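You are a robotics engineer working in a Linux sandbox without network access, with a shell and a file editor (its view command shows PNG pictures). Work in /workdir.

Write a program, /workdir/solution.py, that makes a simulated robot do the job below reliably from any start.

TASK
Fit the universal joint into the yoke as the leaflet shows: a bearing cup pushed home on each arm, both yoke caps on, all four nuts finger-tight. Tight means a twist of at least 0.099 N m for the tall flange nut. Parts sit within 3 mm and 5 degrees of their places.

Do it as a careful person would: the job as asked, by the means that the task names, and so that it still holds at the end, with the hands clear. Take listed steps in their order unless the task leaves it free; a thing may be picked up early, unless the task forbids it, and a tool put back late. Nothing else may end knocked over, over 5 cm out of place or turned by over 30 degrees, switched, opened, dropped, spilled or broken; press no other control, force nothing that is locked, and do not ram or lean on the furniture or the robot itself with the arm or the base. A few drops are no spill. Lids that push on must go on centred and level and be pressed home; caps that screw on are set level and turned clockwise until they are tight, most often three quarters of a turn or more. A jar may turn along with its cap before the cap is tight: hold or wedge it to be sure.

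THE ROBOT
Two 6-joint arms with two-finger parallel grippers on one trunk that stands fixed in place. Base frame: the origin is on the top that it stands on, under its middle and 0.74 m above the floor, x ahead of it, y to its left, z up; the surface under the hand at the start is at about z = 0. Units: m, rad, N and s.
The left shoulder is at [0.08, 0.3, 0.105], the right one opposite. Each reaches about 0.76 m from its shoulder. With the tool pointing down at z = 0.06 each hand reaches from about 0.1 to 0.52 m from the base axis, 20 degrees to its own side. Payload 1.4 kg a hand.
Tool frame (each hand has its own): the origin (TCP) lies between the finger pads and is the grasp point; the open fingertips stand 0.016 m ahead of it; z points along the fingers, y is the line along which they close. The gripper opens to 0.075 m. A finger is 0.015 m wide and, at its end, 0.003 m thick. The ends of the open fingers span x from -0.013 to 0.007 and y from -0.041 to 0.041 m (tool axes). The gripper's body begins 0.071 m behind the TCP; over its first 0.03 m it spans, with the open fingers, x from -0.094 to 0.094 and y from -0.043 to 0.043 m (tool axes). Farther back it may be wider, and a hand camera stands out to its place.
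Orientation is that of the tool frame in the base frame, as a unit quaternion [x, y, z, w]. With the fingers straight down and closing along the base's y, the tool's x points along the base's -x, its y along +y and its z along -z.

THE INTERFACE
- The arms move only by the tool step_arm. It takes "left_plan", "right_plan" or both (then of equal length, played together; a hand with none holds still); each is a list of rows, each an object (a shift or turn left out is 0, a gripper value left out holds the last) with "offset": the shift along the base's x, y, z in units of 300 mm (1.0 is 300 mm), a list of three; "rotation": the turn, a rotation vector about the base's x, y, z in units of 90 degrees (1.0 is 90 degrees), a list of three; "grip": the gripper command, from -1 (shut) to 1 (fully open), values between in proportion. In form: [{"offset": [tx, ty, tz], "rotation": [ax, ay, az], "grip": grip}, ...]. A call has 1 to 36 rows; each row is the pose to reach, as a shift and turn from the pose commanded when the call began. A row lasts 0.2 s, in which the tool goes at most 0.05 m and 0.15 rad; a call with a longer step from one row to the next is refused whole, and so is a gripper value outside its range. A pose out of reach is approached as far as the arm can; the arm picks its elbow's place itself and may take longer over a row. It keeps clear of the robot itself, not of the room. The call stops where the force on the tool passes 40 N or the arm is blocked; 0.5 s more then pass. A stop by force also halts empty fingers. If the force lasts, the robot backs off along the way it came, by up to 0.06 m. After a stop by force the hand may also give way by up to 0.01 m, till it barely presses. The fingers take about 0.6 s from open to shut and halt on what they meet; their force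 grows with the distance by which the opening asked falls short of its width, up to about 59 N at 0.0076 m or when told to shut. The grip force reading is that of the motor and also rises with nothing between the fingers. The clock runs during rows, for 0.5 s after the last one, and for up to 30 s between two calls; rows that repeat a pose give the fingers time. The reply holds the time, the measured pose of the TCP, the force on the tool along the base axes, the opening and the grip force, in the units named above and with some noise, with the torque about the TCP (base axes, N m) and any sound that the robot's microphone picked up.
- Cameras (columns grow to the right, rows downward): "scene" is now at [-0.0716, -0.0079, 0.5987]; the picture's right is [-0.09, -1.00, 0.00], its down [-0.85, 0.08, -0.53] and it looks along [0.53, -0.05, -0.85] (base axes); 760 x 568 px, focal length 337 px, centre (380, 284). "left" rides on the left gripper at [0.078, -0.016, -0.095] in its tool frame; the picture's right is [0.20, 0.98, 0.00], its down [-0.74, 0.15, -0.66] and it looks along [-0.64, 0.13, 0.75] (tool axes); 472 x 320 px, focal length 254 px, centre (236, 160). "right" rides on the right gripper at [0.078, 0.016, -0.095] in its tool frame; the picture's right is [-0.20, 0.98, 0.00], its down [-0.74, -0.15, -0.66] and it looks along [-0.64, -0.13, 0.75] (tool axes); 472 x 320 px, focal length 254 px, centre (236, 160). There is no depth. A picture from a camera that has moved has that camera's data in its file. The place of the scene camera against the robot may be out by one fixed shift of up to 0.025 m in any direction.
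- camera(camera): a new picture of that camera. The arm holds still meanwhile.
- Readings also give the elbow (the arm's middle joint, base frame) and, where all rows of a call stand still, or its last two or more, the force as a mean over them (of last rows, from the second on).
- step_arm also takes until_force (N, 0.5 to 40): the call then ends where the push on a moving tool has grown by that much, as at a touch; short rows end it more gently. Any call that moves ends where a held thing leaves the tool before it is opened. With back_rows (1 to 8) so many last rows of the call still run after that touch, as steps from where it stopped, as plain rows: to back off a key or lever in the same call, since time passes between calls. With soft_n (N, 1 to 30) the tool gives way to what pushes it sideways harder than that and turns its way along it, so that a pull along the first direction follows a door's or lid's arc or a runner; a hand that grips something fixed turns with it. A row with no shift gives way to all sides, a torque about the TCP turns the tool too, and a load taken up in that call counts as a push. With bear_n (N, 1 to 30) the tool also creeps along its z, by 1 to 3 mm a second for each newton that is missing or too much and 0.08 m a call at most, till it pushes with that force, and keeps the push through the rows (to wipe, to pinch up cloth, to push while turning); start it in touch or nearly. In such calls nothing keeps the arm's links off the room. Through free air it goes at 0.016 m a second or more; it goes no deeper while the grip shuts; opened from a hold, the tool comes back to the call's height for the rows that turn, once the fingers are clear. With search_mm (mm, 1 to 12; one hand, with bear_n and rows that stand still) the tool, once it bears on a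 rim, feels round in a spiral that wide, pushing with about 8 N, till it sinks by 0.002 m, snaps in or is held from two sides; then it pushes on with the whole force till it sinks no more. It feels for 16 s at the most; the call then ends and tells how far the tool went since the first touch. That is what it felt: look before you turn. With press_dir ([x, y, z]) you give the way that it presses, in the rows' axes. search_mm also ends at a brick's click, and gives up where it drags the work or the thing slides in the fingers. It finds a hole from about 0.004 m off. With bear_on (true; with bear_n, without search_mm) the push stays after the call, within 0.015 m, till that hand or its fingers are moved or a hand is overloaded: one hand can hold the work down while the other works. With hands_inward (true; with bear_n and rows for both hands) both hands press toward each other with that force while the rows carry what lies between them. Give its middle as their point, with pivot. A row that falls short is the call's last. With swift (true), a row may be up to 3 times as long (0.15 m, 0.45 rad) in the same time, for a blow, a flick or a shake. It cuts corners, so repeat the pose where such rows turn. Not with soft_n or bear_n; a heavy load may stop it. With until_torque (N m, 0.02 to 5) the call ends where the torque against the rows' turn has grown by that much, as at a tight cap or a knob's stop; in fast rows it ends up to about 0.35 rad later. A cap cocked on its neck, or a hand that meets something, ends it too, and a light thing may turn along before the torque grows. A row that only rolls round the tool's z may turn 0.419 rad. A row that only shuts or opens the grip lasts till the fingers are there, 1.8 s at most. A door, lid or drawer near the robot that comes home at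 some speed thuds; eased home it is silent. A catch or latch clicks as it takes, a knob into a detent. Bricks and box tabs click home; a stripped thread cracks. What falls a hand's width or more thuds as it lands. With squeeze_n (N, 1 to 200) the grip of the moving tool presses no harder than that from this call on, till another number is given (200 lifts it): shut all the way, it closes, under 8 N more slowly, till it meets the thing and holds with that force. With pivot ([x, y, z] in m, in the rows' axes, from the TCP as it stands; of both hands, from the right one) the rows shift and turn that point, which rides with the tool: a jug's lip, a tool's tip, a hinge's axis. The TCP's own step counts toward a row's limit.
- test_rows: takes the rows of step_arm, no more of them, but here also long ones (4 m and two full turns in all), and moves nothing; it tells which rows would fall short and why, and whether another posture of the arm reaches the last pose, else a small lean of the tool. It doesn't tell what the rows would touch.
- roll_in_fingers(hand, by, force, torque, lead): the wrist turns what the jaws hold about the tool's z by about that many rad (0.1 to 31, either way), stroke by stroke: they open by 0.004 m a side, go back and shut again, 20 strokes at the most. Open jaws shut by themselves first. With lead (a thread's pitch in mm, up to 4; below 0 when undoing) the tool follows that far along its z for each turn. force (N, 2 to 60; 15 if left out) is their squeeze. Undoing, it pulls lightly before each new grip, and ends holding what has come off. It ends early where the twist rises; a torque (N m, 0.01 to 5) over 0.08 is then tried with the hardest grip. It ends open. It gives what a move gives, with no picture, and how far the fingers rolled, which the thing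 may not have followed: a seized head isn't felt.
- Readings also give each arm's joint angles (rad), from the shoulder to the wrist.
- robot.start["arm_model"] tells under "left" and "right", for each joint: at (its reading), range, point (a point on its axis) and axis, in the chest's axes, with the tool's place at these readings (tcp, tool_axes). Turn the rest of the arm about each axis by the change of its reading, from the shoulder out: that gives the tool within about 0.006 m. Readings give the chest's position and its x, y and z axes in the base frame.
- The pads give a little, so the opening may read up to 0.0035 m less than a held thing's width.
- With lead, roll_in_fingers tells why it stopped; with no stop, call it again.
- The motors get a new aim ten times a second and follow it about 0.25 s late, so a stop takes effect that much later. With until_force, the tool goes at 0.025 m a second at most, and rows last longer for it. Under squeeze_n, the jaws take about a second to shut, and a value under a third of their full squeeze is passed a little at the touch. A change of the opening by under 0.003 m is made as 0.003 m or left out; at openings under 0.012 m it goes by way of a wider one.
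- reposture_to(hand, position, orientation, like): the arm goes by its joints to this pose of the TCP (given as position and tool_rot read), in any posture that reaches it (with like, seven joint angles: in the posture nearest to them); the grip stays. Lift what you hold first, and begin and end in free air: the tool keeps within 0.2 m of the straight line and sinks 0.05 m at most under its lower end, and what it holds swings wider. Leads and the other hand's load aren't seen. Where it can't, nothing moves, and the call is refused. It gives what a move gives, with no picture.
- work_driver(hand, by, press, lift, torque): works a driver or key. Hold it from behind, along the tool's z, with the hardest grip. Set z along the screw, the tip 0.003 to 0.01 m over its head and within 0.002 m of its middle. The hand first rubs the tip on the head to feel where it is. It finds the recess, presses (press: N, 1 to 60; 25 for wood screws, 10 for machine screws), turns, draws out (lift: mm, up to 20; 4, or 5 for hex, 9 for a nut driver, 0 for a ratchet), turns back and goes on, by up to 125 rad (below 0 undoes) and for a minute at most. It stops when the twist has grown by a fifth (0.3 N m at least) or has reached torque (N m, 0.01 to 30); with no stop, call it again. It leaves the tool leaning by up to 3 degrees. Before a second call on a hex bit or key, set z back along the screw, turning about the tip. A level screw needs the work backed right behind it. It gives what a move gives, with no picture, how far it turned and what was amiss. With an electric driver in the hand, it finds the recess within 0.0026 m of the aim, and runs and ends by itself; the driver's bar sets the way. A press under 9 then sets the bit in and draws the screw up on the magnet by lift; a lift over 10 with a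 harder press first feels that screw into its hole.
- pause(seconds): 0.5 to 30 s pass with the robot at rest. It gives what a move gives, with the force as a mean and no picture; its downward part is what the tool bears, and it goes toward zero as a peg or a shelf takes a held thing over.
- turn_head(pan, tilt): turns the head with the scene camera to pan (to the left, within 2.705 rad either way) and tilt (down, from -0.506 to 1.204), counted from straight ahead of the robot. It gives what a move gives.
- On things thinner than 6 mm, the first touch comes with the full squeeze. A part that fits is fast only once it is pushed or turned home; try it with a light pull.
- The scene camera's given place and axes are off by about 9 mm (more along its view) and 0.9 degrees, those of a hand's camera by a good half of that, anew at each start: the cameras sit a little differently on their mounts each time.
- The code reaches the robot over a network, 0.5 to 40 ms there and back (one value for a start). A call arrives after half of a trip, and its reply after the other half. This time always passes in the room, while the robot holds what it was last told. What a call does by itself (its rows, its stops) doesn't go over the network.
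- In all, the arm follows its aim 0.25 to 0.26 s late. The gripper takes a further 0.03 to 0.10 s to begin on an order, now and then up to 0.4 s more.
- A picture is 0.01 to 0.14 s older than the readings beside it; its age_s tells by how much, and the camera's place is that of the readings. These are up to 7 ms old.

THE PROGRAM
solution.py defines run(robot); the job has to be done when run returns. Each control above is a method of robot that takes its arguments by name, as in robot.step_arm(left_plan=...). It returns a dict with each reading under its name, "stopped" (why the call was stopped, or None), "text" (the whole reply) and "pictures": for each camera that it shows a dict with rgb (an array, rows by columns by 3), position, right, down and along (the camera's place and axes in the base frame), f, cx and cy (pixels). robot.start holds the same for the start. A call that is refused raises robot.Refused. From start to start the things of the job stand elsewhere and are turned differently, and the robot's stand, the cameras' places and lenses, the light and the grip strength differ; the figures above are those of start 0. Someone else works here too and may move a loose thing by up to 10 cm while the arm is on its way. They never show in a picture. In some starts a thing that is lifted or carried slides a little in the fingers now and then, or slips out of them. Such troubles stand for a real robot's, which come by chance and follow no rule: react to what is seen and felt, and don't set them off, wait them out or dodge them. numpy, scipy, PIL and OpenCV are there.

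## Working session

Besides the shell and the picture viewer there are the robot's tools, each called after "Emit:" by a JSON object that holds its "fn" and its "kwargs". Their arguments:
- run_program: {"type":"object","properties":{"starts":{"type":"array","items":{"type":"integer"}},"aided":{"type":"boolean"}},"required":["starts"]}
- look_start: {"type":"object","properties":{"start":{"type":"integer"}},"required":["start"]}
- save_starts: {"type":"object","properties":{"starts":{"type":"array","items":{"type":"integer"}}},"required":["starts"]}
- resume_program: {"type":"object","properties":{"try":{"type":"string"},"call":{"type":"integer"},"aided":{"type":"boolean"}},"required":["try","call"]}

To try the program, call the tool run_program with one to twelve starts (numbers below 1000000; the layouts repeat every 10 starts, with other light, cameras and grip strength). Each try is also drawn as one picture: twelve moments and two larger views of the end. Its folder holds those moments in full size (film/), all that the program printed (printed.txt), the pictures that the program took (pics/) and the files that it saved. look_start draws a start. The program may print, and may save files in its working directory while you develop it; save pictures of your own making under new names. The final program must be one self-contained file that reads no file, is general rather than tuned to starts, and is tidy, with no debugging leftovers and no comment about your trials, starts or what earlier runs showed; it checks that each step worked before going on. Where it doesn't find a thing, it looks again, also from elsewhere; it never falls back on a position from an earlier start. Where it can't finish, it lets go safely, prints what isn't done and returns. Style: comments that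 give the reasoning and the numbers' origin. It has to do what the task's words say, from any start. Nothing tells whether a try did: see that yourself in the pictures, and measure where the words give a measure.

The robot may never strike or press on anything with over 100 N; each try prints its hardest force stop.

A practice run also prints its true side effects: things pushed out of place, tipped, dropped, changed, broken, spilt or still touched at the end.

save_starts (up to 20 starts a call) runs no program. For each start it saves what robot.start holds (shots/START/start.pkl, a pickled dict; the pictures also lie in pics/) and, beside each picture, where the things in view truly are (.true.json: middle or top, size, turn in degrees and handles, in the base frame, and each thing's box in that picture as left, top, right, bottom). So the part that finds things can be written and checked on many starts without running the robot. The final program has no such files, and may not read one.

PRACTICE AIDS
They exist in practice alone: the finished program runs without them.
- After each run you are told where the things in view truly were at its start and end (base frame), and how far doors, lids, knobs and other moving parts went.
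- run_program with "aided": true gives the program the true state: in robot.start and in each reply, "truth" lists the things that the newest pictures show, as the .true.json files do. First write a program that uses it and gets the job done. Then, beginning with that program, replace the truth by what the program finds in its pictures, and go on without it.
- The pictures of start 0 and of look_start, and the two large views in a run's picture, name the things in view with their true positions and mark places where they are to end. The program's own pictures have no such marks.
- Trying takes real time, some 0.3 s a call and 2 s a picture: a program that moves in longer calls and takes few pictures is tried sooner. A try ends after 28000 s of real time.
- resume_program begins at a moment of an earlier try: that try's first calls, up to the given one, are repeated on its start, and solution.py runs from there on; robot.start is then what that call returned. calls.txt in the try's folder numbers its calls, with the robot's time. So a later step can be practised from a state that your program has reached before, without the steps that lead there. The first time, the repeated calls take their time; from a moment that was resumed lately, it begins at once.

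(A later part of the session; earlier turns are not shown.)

```bash
cd /workdir && ls -la . src tools && cat src/geo.py src/parts.py
```

```text
.:
total 104
drwxr-xr-x 10 agent agent  4096 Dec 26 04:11 .
drwxr-xr-x 22 root  root   4096 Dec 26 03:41 ..
drwxr-xr-x  2 agent agent  4096 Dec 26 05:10 __pycache__
drwxr-xr-x  2 agent agent  4096 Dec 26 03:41 pics
drwxr-xr-x 29 agent agent  4096 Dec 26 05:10 runs
drwxr-xr-x 42 agent agent  4096 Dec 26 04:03 shots
-rw-r--r--  1 agent agent 57620 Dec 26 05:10 solution.py
drwxr-xr-x  2 agent agent  4096 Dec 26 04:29 src
drwxr-xr-x  3 agent agent  4096 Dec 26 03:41 start0
drwxr-xr-x  2 agent agent  4096 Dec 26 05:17 tools
drwxr-xr-x  2 agent agent  4096 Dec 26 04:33 v

src:
total 104
drwxr-xr-x  2 agent agent  4096 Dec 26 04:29 .
drwxr-xr-x 10 agent agent  4096 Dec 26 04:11 ..
-rw-r--r--  1 agent agent 18227 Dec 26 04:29 arm.py
-rw-r--r--  1 agent agent  2881 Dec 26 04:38 dbg.py
-rw-r--r--  1 agent agent  1908 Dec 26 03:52 e1.py
-rw-r--r--  1 agent agent  1056 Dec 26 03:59 e2.py
-rw-r--r--  1 agent agent   729 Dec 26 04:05 e3.py
-rw-r--r--  1 agent agent  4898 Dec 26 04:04 fit0.py
-rw-r--r--  1 agent agent  6278 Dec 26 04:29 geo.py
-rw-r--r--  1 agent agent  8669 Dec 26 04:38 parts.py
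-rw-r--r--  1 agent agent 11773 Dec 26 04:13 vision.py
-rw-r--r--  1 agent agent  8970 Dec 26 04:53 xa.py
-rw-r--r--  1 agent agent   822 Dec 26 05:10 xb.py
-rw-r--r--  1 agent agent  3411 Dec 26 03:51 xlib.py

tools:
total 92
drwxr-xr-x  2 agent agent 4096 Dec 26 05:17 .
drwxr-xr-x 10 agent agent 4096 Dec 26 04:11 ..
-rw-r--r--  1 agent agent 1520 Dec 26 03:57 ba.py
-rw-r--r--  1 agent agent  722 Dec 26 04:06 c1.py
-rw-r--r--  1 agent agent  241 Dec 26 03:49 crop.py
-rw-r--r--  1 agent agent  667 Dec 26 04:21 ds.py
-rw-r--r--  1 agent agent  331 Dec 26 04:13 env.py
-rw-r--r--  1 agent agent 4518 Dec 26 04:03 f1.py
-rw-r--r--  1 agent agent  867 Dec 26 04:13 f2.py
-rwxr-xr-x  1 agent agent  125 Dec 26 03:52 mk.sh
-rw-r--r--  1 agent agent 3249 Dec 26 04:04 p1.py
-rw-r--r--  1 agent agent  931 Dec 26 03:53 sheet.py
-rw-r--r--  1 agent agent 1025 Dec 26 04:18 t1.py
-rw-r--r--  1 agent agent  974 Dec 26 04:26 t2.py
-rw-r--r--  1 agent agent  675 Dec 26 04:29 t3.py
-rw-r--r--  1 agent agent 1679 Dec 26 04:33 t4.py
-rw-r--r--  1 agent agent  842 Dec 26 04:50 t5.py
-rw-r--r--  1 agent agent  540 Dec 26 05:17 t6.py
-rw-r--r--  1 agent agent 2911 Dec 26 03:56 tri.py
-rw-r--r--  1 agent agent  105 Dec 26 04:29 x.sh
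-rw-r--r--  1 agent agent 2504 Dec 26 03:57 y1.py
-rw-r--r--  1 agent agent 1947 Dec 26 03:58 y2.py
import itertools
import math

import cv2
import numpy as np
from scipy.optimize import least_squares
from scipy.sparse.csgraph import dijkstra
from scipy.spatial import ConvexHull
from scipy.spatial.transform import Rotation

MM = 0.001
DEG = math.pi / 180
EX, EY, EZ = np.eye(3)


# ---------------------------------------------------------------- poses (4 x 4)

def turn(vector):
    return Rotation.from_rotvec(np.array(vector, float)).as_matrix()


def turn_vector(matrix):
    return Rotation.from_matrix(matrix).as_rotvec()


def pose(place=(0, 0, 0), axes=None):
    T = np.eye(4)
    T[:3, 3] = place
    if axes is not None:
        T[:3, :3] = axes
    return T


def spin(vector):
    return pose(axes=turn(vector))


def inverse(T):
    return pose(-T[:3, :3].T @ T[:3, 3], T[:3, :3].T)


def carry(T, points):
    return np.asarray(points, float) @ T[:3, :3].T + T[:3, 3]


def gap(A, B):
    """Shift and turn (six numbers, outer axes) that take pose A to pose B."""
    return np.r_[B[:3, 3] - A[:3, 3], turn_vector(B[:3, :3] @ A[:3, :3].T)]


def nudged(T, step):
    """The pose whose gap from T is step."""
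    return pose(T[:3, 3] + step[:3], turn(step[3:]) @ T[:3, :3])


def size(vector):
    return float(np.linalg.norm(vector))


def unit(vectors):
    vectors = np.asarray(vectors, float)
    return vectors / (np.linalg.norm(vectors, axis=-1, keepdims=True) + 1e-12)


def wrap(angle, period=2 * math.pi):
    return (angle + period / 2) % period - period / 2


def heading(vector):
    return math.atan2(vector[1], vector[0])


def circle(centre, axis, radius, count, arc=(0, 360)):
    """Points round an axis. Round a level axis the arc from 0 to 180 degrees is the lower half."""
    u = unit(np.cross(axis, EZ if abs(unit(axis)[2]) < 0.9 else EY))
    angles = (arc[0] + (np.arange(count)[:, None] + 0.5) / count * (arc[1] - arc[0])) * DEG
    return np.add(centre, radius * (np.cos(angles) * u + np.sin(angles) * np.cross(unit(axis), u)))


def grid(*axes):
    return np.array(list(itertools.product(*axes)), float)


def belief(shift_mm, turn_deg, axes=np.eye(3)):
    """How firmly a pose is known (inverse covariance), from its spreads along and about the axes."""
    spreads = np.r_[np.ones(3) * shift_mm * MM, np.ones(3) * turn_deg * DEG]
    both = np.kron(np.eye(2), axes)
    return both @ np.diag(spreads ** -2.0) @ both.T


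# ---------------------------------------------------------------- shapes

class Shape:
    """A part as a camera sees it: edges to look for, convex pieces that hide things. Given in mm."""

    def __init__(self):
        self.points, self.tangents = np.zeros((0, 3)), np.zeros((0, 3))
        self.weights, self.radii = np.zeros(0), np.zeros(0)
        self.planes, self.first_plane, self.corners = np.zeros((0, 4)), [], np.zeros((0, 3))
        self.reach = 0.0
        self.spots, self.spot_colours = np.zeros((0, 3)), []

    def _edge(self, points, tangents, weight, radius=0.0):
        count = len(points)
        self.points = np.vstack([self.points, np.asarray(points) * MM])
        self.tangents = np.vstack([self.tangents, np.broadcast_to(unit(tangents), (count, 3))])
        self.weights = np.r_[self.weights, np.full(count, weight)]
        self.radii = np.r_[self.radii, np.full(count, radius * MM)]

    def line(self, a, b, count, weight=1.0, radius=0.0):
        a, b = np.array(a, float), np.array(b, float)
        self._edge(a + np.outer((np.arange(count) + 0.7) / (count + 0.4), b - a), b - a, weight, radius)

    def ring(self, centre, axis, radius, count, weight=1.0, arc=(0, 360)):
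        points = circle(centre, axis, radius, count, arc)
        self._edge(points, np.cross(axis, points - centre), weight)

    def flanks(self, a, b, radius, count, weight=1.0):
        """The two outlines of a cylinder; they move round it with the eye."""
        for side in (1, -1):
            self.line(a, b, count, weight, side * radius)

    def paint(self, colour, spots):
        """Points of the surface that have a telling colour."""
        self.spots = np.vstack([self.spots, np.array(spots, float) * MM])
        self.spot_colours += [colour] * len(spots)

    def solid(self, corners):
        corners = np.array(corners, float) * MM
        self.first_plane.append(len(self.planes))
        self.planes = np.vstack([self.planes, np.unique(ConvexHull(corners).equations.round(7), axis=0)])
        self.corners = np.vstack([self.corners, corners])
        self.reach = np.linalg.norm(self.corners, axis=1).max()

    def block(self, xs, ys, zs):
        self.solid(grid(xs, ys, zs))

    def rod(self, a, b, radius, end_radius=None, sides=12):
        axis = np.subtract(b, a)
        self.solid(np.vstack([circle(a, axis, radius, sides), circle(b, axis, end_radius or radius, sides)]))

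    def outline(self, eye):
        """Edge points as seen from the eye (in the part's frame)."""
        to_eye = eye - self.points
        to_eye -= self.tangents * (to_eye * self.tangents).sum(1, keepdims=True)
        sine = np.clip(np.abs(self.radii) / (np.linalg.norm(to_eye, axis=1) + 1e-9), 0, 1)[:, None]
        to_eye, radii = unit(to_eye), self.radii[:, None]
        return self.points + radii * np.sqrt(1 - sine ** 2) * np.cross(self.tangents, to_eye) + np.abs(radii) * sine * to_eye

    def hides(self, eye, points, margin):
        """Which points are behind or in a piece, grown by the margin, as seen from the eye."""
        if not len(points):
            return np.zeros(0, bool)
        depth = (points @ self.planes[:, :3].T + self.planes[:, 3] - margin).astype(np.float32)
        slope = ((eye - points) @ self.planes[:, :3].T).astype(np.float32)
        with np.errstate(divide="ignore", invalid="ignore"):
            crossing = -depth / slope
        enter = np.maximum.reduceat(np.where(slope < 0, crossing, 0), self.first_plane, axis=1)
        leave = np.minimum.reduceat(np.where(slope >= 0, crossing, 1), self.first_plane, axis=1)
        return (np.maximum(enter, 0) < np.minimum(leave, 1)).any(1)

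    def distance(self, points):
        """A lower bound of each point's distance from the part, below 0 inside it."""
        depth = points @ self.planes[:, :3].T + self.planes[:, 3]
        return np.maximum.reduceat(depth, self.first_plane, axis=1).min(1)


# The measures below (mm) are those of the kit and of the gripper, taken from close pictures.
# The yoke's frame: origin on the bench under its middle, x from saddle to saddle, z up.
AXIS_HEIGHT = 66        # top of the saddles, and the height of the seated spider's arms
STUD_X, STUD_Y, STUD_TOP = 33, 23, 97
PLATE_TOP, BOARD_TOP = 8, 8
ARM_END = 38.5          # half the spider's span
CUP_HALF, CUP_RADIUS = 8.2, 13.5
CAP_HEIGHT, NUT_HEIGHT = 19, 13
FINGER_TIP = 16         # ahead of the TCP


def yoke_shape():
    s, top = Shape(), AXIS_HEIGHT
    s.block((-70, 70), (-52, 52), (0, PLATE_TOP))
    s.rod((0, 0, PLATE_TOP), (0, 0, 32), 24)
    s.block((-40.5, 40.5), (-32.5, 32.5), (32, 42))
    s.rod((0, 0, top - 15.7), (0, 0, top - 12.5), 22.6, sides=24)
    s.ring((0, 0, top - 12.5), EZ, 22.6, 48)
    s.ring((0, 0, top - 15.7), EZ, 22.6, 48)
    s.paint("yellow", np.vstack([circle((0, 0, top - 12.5), EZ, r, 12) for r in (8, 18)]))
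    s.paint("blue", np.vstack([grid((-64, -48, 48, 64), (-20, 0, 20), [PLATE_TOP]),
                               grid((-36, -12, 12, 36), (-45, 45), [PLATE_TOP])]))
    for a in (1, -1):
        s.line((-69.7, a * 51.8, 8.6), (69.7, a * 51.8, 8.6), 24)
        s.line((a * 69.7, -51.8, 8.6), (a * 69.7, 51.8, 8.6), 18)
        s.line((-40, a * 32.7, 34), (40, a * 32.7, 34), 14, 0.4)
        s.line((a * 40.7, -32, 34), (a * 40.7, 32, 34), 12, 0.4)
        s.block((a * 25, a * 41), (-32.8, 32.8), (42, top - 14))
        for x in (25, 41):
            s.ring((a * x, 0, top), EX, 14, 14, arc=(10, 170))
        for b in (1, -1):
            foot, head = (a * STUD_X, b * STUD_Y, top), (a * STUD_X, b * STUD_Y, STUD_TOP - 1)
            s.rod(foot, head, 4)
            s.flanks(foot, head, 4, 10)
            s.ring(foot, EZ, 4, 10)
            s.ring(head + EZ, EZ, 3, 10)
            s.paint("bright", np.linspace(foot, head, 5)[1:])
            pin = np.array([a * 14.55, b * 14.55, top - 12.5])
            s.rod(pin, pin + 9 * EZ, 2.6, sides=8)
            s.flanks(pin, pin + 5 * EZ, 2.6, 2, 0.5)
            s.rod((a * 56, b * 38, PLATE_TOP), (a * 56, b * 38, 15), 7.5, sides=8)
            s.ring((a * 56, b * 38, 11), EZ, 8.3, 14, 0.5)
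            s.paint("bright", [(a * 56, b * 38, 15)])
            s.block((a * 25, a * 41), (b * 14, b * 32.8), (42, top))
            s.solid([(a * x, b * y, top - z) for x in (25, 41) for y, z in ((3, 14), (14, 14), (14, 4))])
            s.paint("brown", grid((a * 27, a * 39), (b * 16.5, b * 30), [top]))
            for x in (25, 41):
                s.line((a * x, b * 14, top), (a * x, b * 32.8, top), 6)
                s.line((a * x, b * 32.8, 42), (a * x, b * 32.8, top), 7)
            for y in (14, 32.8):
                s.line((a * 25, b * y, top), (a * 41, b * y, top), 5)
    return s


def spider_shape():
    s = Shape()
    s.rod(-9.5 * EZ, 9.5 * EZ, 17, sides=16)
    for face in (EZ, -EZ):
        s.rod(9.5 * face, 12 * face, 17, 14.5, sides=16)
        s.ring(12 * face, EZ, 14.5, 28, 0.5)
        s.ring(9.5 * face, EZ, 17, 28)
        s.paint("dull", np.vstack([circle(12 * face, EZ, r, 8) for r in (5, 11)]))
    for arm in (EX, -EX, EY, -EY):
        s.rod(12 * arm, 24 * arm, 10)
        s.rod(24 * arm, (ARM_END - 1.6) * arm, 8)
        s.flanks(16 * arm, 24 * arm, 10, 3)
        s.flanks(24 * arm, (ARM_END - 1.6) * arm, 8, 5)
        s.ring(24 * arm, arm, 10, 16, 0.5)
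        s.ring(24 * arm, arm, 8, 16)
        s.ring((ARM_END - 1.6) * arm, arm, 8, 14, 0.5)
        s.ring(ARM_END * arm, arm, 6.6, 14)
        s.paint("dull", circle(21 * arm, arm, 10, 8))
        s.paint("bright", np.vstack([circle(x * arm, arm, 8, 10) for x in (27, 33)]))
    return s


def cup_shape():
    """The mouth, with its black seal, faces +x."""
    s, end, seal = Shape(), CUP_HALF * EX, (CUP_HALF - 2.6) * EX
    s.rod(-end, seal, CUP_RADIUS, sides=20)
    s.rod(seal, end, 13, sides=20)
    s.flanks(-end, seal, CUP_RADIUS, 7)
    s.ring(-end, EX, CUP_RADIUS, 36)
    s.ring(seal, EX, CUP_RADIUS, 36)
    s.ring(end, EX, 13, 36)
    s.paint("dark", np.vstack([circle((seal + end) / 2, EX, 13, 24), circle(end, EX, 11, 12)]))
    s.paint("bright", np.vstack([circle(x * EX, EX, CUP_RADIUS, 16) for x in (-5, 2)]))
    return s


def cap_shape():
    """The origin lies in the middle of the block; the arch opens to -z."""
    s, h = Shape(), CAP_HEIGHT / 2
    s.block((-33, 33), (-8, 8), (14 - h, h))
    s.paint("dark", np.vstack([grid(np.linspace(-30, 30, 11), (-5, 5), [h]), grid((-29, -18, 18, 29), (-5, 5), [-h]),
                               grid((-29, -18, 18, 29), (-8, 8), (-5, 5))]))
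    for a in (1, -1):
        s.block((a * 14, a * 33), (-8, 8), (-h, h))
        s.solid([(a * x, y, z - h) for y in (-8, 8) for x, z in ((3, 14), (14, 14), (14, 4))])
        s.line((-33, a * 7.9, h), (33, a * 7.9, h), 24)
        s.ring((0, a * 7.9, -h), EY, 14, 16, arc=(190, 350))
        for z in (-h, h):
            s.line((a * 33, -8, z), (a * 33, 8, z), 6)
            s.ring((a * STUD_Y, 0, z), EZ, 4.35, 16)
        for b in (1, -1):
            s.line((a * 33, b * 7.9, -h), (a * 33, b * 7.9, h), 6)
            s.line((a * 14, b * 7.9, -h), (a * 33, b * 7.9, -h), 6)
    return s


def nut_shape():
    """The origin lies at half height; the flange is at -z and two flats face along y."""
    s, h = Shape(), NUT_HEIGHT / 2
    corners = [7.45 * np.array([math.cos(k * 60 * DEG), math.sin(k * 60 * DEG), 0]) for k in range(7)]
    s.rod(-h * EZ, (1 - h) * EZ, 8.2)
    s.solid([corner + z * EZ for corner in corners for z in (1 - h, h)])
    s.ring(h * EZ, EZ, 4, 20)
    s.ring(-h * EZ, EZ, 4, 20)
    s.ring((0.7 - h) * EZ, EZ, 8.2, 28)
    for a, b in zip(corners, corners[1:]):
        s.line(a + h * EZ, b + h * EZ, 4)
        s.line(a + (2 - h) * EZ, a + h * EZ, 4, 0.5)
        s.paint("grey", [(a + b) / 2 + z * EZ for z in (-1, 3)])
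    for z in (-h, h):
        s.paint("grey", circle(z * EZ, EZ, 5.4, 12))
        s.paint("dull", circle(z * EZ, EZ, 1.8, 8))
    return s


# A finger's sections from the tip back: z, front x, back x, inner face's y, outer face's y.
FINGER_SECTIONS = ((14.8, 5.9, -4.8, 0.1, 2.8), (4.8, 6.1, -14.3, 0.1, 4.6), (-5.2, 6, -23, 0.4, 6.3),
                   (-18.2, 6.5, -34.7, 1.2, 9.4), (-33.2, 6.5, -48.4, 2.2, 16), (-49.2, 6.4, -62.6, 3.1, 22.6))


def finger_shape(side):
    """One finger in the tool's frame, as it stands when the gripper is shut."""
    s = Shape()
    sections = [np.array([(front, side * inner, z), (front, side * outer, z), (back, side * inner, z),
                          (back, side * (0.4 * inner + 0.6 * outer), z)])
                for z, front, back, inner, outer in FINGER_SECTIONS]
    s.line(sections[0][0], sections[0][1], 2, 2)
    s.line(sections[0][0], sections[0][2], 4)
    for a, b in zip(sections, sections[1:]):
        s.solid(np.vstack([a, b]))
        s.line(a[1], b[1], 7)
        s.line(a[2], b[2], 7)
        s.paint("dull", [(a + b).mean(0) / 2 * [0, 1, 1] + 6.6 * EX])
    s.block((-94, 7), (side * 3, side * 25), (-72, -49))
    return s


def finger_skin():
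    """Points on the finger at +y, close enough together that no stud fits between them.

    It is taken as a plain wedge, a little fuller than it looks.
    """
    points = []
    for z in (16, 12, 7, 1, -5, -11, -17, -24, -32, -40, -48):
        back, outer = np.interp(z, (-48, 12.5, 16), (-62, -7, -7)), np.interp(z, (-48, 16), (22, 2.6))
        points += list(np.linspace((7, outer, z), (back, outer, z), 2 + int((7 - back) / 7)))
        points += [(7, 0, z), (back, 0, z)]
    return np.array(points) * MM


def board_shape():
    """The wooden board with its four cradles; the origin is on the bench under its middle."""
    s = Shape()
    s.block((-108, 108), (-58, 58), (0, BOARD_TOP))
    s.paint("wood", grid(np.linspace(-98, 98, 8), (-48, -20, 8), [BOARD_TOP]))
    for a in (1, -1):
        s.line((-108, a * 58, BOARD_TOP), (108, a * 58, BOARD_TOP), 30)
        s.line((a * 108, -58, BOARD_TOP), (a * 108, 58, BOARD_TOP), 16)
    for x in CRADLES_X:
        s.block((x - 14, x + 14), (CRADLES_Y - 13, CRADLES_Y + 13), (BOARD_TOP, 15))
    return s


def leaflet_shape():
    """The leaflet on its stand, as a wedge. It faces -y; the origin is under its middle."""
    s = Shape()
    s.solid([(x, y, z) for x in (-210, 210) for y, z in ((-96, 0), (40, 265), (60, 265), (96, 0))])
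    return s


CRADLES_X, CRADLES_Y = (-84, -28, 28, 84), 32
BOARD, LEAFLET, FINGER_SKIN = board_shape(), leaflet_shape(), finger_skin()
YOKE, SPIDER, CUP, CAP, NUT = yoke_shape(), spider_shape(), cup_shape(), cap_shape(), nut_shape()
FINGERS = {side: finger_shape(side) for side in (1, -1)}
```

```bash
cd /workdir && cat src/vision.py
```

```text
# ---------------------------------------------------------------- pictures

# Tints as (log red/blue, log green/the other two), counted from the bench's green: that takes
# out each camera's colour cast, and being ratios they do not change in a shadow.
TINTS = {"green": (0, 0), "wood": (0.52, -0.13), "yellow": (1.53, 0.32), "blue": (-0.45, -0.13),
         "brown": (0.45, -0.23), "grey": (0.12, -0.18)}


class Match:
    """A shape's pose in a picture, the share of its edges that were found, and how firm the pose is."""

    def __init__(self, place, share, count, firmness):
        self.place, self.share, self.count, self.firmness = place, share, count, firmness


class Picture:
    def __init__(self, shot, bench_tint=None):
        self.smooth = cv2.GaussianBlur(shot["rgb"].astype(np.float32), (0, 0), 0.6)
        self.f, self.centre = shot["f"], np.array([shot["cx"], shot["cy"]]) - 0.5
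        self.extent = np.array(self.smooth.shape[1::-1])
        u, _, v = np.linalg.svd(np.array([shot["right"], shot["down"], shot["along"]]).T)
        self.told = pose(shot["position"], u @ v)
        self.camera = self.told
        self.in_front = []      # (shape, pose in the camera's frame) of the camera's own fingers
        logs = np.log(self.smooth + 4)
        tint = np.dstack([logs[..., 0] - logs[..., 2], logs[..., 1] - (logs[..., 0] + logs[..., 2]) / 2])
        self.light = self.smooth.mean(2)
        bench = (tint[..., 1] > 0.13) & (np.abs(tint[..., 0] + 0.05) < 0.3) & (self.light > 40)
        if bench.mean() > 0.1:
            bench_tint = (np.median(tint[bench], axis=0), float(np.median(self.light[bench])))
        self.bench_tint = bench_tint or (np.array([-0.05, 0.19]), 90.0)
        self.tint = (tint - self.bench_tint[0]).astype(np.float32)
        self.light /= self.bench_tint[1]
        self._maps = {}

    def project(self, points):
        q = carry(inverse(self.camera), points)
        return q[..., :2] / np.maximum(q[..., 2:], 0.005) * self.f + self.centre

    def rays(self, pixels):
        flat = (np.asarray(pixels, float) - self.centre) / self.f
        return np.concatenate([flat, np.ones_like(flat[..., :1])], -1) @ self.camera[:3, :3].T

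    def on_level(self, pixels, height):
        """Where the rays through these pixels meet a level plane."""
        rays = self.rays(pixels)
        return self.camera[:3, 3] + rays * (height - self.camera[2, 3]) / np.minimum(rays[..., 2:], -0.02)

    def inside(self, pixels, border=3):
        return ((pixels > border) & (pixels < self.extent - 1 - border)).all(-1)

    def visible(self, points, others=()):
        """Which points are in the picture and behind neither the fingers nor the other things."""
        seen = self.inside(self.project(points)) & (carry(inverse(self.camera), points)[:, 2] > 0.02)
        for shape, place in [(s, self.camera @ T) for s, T in self.in_front] + list(others):
            back, index = inverse(place), np.flatnonzero(seen)
            seen[index] = ~shape.hides(carry(back, self.camera[:3, 3]), carry(back, points[index]), 0.6 * MM)
        return seen

    def trace(self, shape, place, others=()):
        """The visible edge points of a shape: weights, places, pixels and normals in the picture."""
        eye = carry(inverse(place), self.camera[:3, 3])
        local = shape.outline(eye)
        index = np.flatnonzero(~shape.hides(eye, local, -0.3 * MM))
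        index = index[self.visible(carry(place, local[index]), others)]
        points = carry(place, local[index])
        pixels = self.project(points)
        along = self.project(points + 1e-4 * shape.tangents[index] @ place[:3, :3].T) - pixels
        return shape.weights[index], points, pixels, unit(along[:, ::-1] * [1, -1])

    def nearest_edges(self, pixels, normals, reach):
        """For each point: how far along its normal a colour step lies (pixels), and how clear it is."""
        steps = np.arange(-reach - 1, reach + 1.01, 0.5)
        line = pixels[:, None] + steps[:, None] * normals[:, None]
        side = normals[:, None, ::-1] * [1, -1]
        colours = sum(cv2.remap(self.smooth, (line + k * side).astype(np.float32), None, cv2.INTER_CUBIC,
                                borderMode=cv2.BORDER_REPLICATE) for k in (-1, 0, 1)) / 3
        slope = np.linalg.norm(colours[:, 2:] - colours[:, :-2], axis=2)
        middle, steps = slope[:, 1:-1], steps[2:-2]
        clear = middle / (middle + 6 + 0.08 * colours[:, 2:-2].mean(2))
        peak = (middle > slope[:, :-2]) & (middle >= slope[:, 2:])
        merit = peak * clear * np.exp(-0.5 * (steps / (0.6 * reach)) ** 2)
        rows, k = np.arange(len(pixels)), merit.argmax(1)
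        a, b, c = slope[rows, k], slope[rows, k + 1], slope[rows, k + 2]
        found = merit[rows, k] > 0
        return found * (steps[k] + 0.25 * (a - c) / np.minimum(a - 2 * b + c, -1e-6)), found * clear[rows, k]

    def fit(self, pieces, start, expected, firmness, others=(), reaches=(4, 3, 2, 2)):
        """Move a rigid group of (shape, pose in the group) till its edges lie on the picture's.

        Beside the edges, the expected pose pulls with the given firmness.
        """
        place, seen, share, count = start, np.zeros((6, 6)), 0.0, 0
        for reach in reaches:
            placed = [(shape, place @ T) for shape, T in pieces]
            traces = [self.trace(*one, placed[:k] + placed[k + 1:] + list(others)) for k, one in enumerate(placed)]
            weights, points, pixels, normals = (np.concatenate(column) for column in zip(*traces))
            if len(points) < 12:
                return Match(start, 0.0, 0, np.zeros((6, 6)))
            offsets, clear = self.nearest_edges(pixels, normals, reach)
            q = carry(inverse(self.camera), points)
            push = (np.c_[normals, -(normals * q[:, :2]).sum(1) / q[:, 2]] * self.f / q[:, 2:]) @ self.camera[:3, :3].T
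            slopes = np.c_[push, np.cross(points - place[:3, 3], push)]
            step, pull = np.zeros(6), firmness @ gap(place, expected)
            for _ in range(5):
                left = offsets - slopes @ step
                trust = weights * clear ** 2 / (1 + (left / (0.2 * reach)) ** 2) / (0.25 * reach) ** 2
                seen = slopes.T @ (slopes * trust[:, None])
                step = np.linalg.solve(seen + firmness, slopes.T @ (trust * offsets) + pull)
            place, count = nudged(place, step), len(points)
            share = float(np.average((np.abs(left) < 0.8) & (clear > 0.2), weights=weights))
        return Match(place, share, count, seen)

    def like(self, name, slack=1.0):
        """From 1 to 0: how near each pixel's tint is to a named one."""
        a, b = TINTS[name]
        spread = slack * (0.09 + 0.25 * abs(a)), slack * (0.055 + 0.2 * abs(b))
        return np.exp(-0.5 * (((self.tint[..., 0] - a) / spread[0]) ** 2 + ((self.tint[..., 1] - b) / spread[1]) ** 2))

    def map(self, name):
        """From 1 to below 0: how well each pixel suits a colour, or an edge in one of 8 directions."""
        if name not in self._maps:
            if name in range(8):
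                gx, gy = (cv2.Sobel(self.smooth, cv2.CV_32F, *d) / 8 for d in ((1, 0), (0, 1)))
                xx, xy, yy = (gx * gx).sum(2), (gx * gy).sum(2), (gy * gy).sum(2)
                slope, angle = np.sqrt(xx + yy), 0.5 * np.arctan2(2 * xy, xx - yy)
                clear = slope / (slope + 6 + 0.08 * self.smooth.mean(2))
                for k in range(8):      # 0.27 is the mean of the eighth power of a cosine
                    aligned = clear * (np.cos(angle - k * math.pi / 8) ** 8 - 0.27)
                    self._maps[k] = cv2.GaussianBlur(aligned.astype(np.float32), (0, 0), 0.8)
                return self._maps[name]
            if name == "ground":
                value = np.max([self.like(n) for n in ("green", "wood", "blue")], 0) * np.clip(self.light / 0.3, 0, 1)
            elif name == "dark":
                value = np.clip((0.65 - self.light) / 0.25, 0, 1) * self.like("grey", 2.2)
            elif name == "dull":
                value = np.clip((1.15 - self.light) / 0.4, 0, 1) * self.like("grey", 1.3)
            elif name == "bright":
                value = np.clip((self.light - 0.7) / 0.5, 0, 1) * self.like("grey", 1.6) * (1 - self.like("green"))
            else:
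                value = self.like(name)
            self._maps[name] = (value - 0.5).astype(np.float32)
        return self._maps[name]

    def template(self, pieces, place, others=(), alone=False):
        """What the picture should show of a group: (map, pixel, weight), the weights adding up to 1 or 2.

        Alone: bench, board or plate should show all round it.
        """
        placed = [(shape, place @ T) for shape, T in pieces]
        edges, colours, rim = [], [], []
        for k, (shape, T) in enumerate(placed):
            rest = placed[:k] + placed[k + 1:] + list(others)
            weights, points, pixels, normals = self.trace(shape, T, rest)
            directions = np.round(np.arctan2(normals[:, 1], normals[:, 0]) / (math.pi / 8)).astype(int) % 8
            edges += zip(directions.tolist(), pixels, weights)
            eye = carry(inverse(T), self.camera[:3, 3])
            spots = carry(T, shape.spots)
            seen = ~shape.hides(eye, shape.spots + 0.3 * MM * unit(eye - shape.spots), -0.2 * MM) & self.visible(spots, rest)
            colours += [(name, pixel, 1.0) for name, pixel, ok in zip(shape.spot_colours, self.project(spots), seen) if ok]
            if alone and len(points):
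                beside = np.vstack([pixels[::3] + way * 3 * normals[::3] for way in (1, -1)])
                far = self.camera[:3, 3] + unit(self.rays(beside)) * (size(eye) + 0.05)
                free = ~shape.hides(eye, carry(inverse(T), far), 2 * size(eye) / self.f) & self.visible(far, rest)
                rim += [("ground", pixel, 1.0) for pixel in beside[free]]
        if len(edges) < 12:
            return []
        return [(name, pixel, share * weight / sum(entry[2] for entry in group))
                for group, share in ((edges, 1.0), (colours, 0.35), (rim, 0.2)) for name, pixel, weight in group]

    def slide(self, template, radius):
        """The best score of a template within so many pixels of where it is, and the shift to there."""
        span = 2 * radius + 1
        scores, padded = np.zeros((span, span), np.float32), {}
        for name, pixel, weight in template:
            if name not in padded:
                padded[name] = np.pad(self.map(name), radius)
            x, y = int(pixel[0] + 0.5), int(pixel[1] + 0.5)
            scores += np.float32(weight) * padded[name][y:y + span, x:x + span]
        y, x = np.unravel_index(scores.argmax(), scores.shape)
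        return float(scores[y, x]), np.array([x - radius, y - radius])

    def search(self, pieces, places, radius, others=(), alone=False, level=True):
        """Slide a group about each of the places; (score, pose), best first.

        Level: it keeps its height, else its distance from the camera.
        """
        results = []
        for place in places:
            template = self.template(pieces, place, others, alone)
            if template:
                score, shift = self.slide(template, radius)
                middle = np.mean([pixel for _, pixel, _ in template], axis=0)
                if level:
                    moved = np.diff(self.on_level([middle, middle + shift], place[2, 3]), axis=0)[0]
                else:
                    moved = np.diff(self.rays([middle, middle + shift]), axis=0)[0] * carry(inverse(self.camera), place[:3, 3])[2]
                results.append((score, pose(moved) @ place))
        return sorted(results, key=lambda result: -result[0])


def single(shape):
    return [(shape, np.eye(4))]
```

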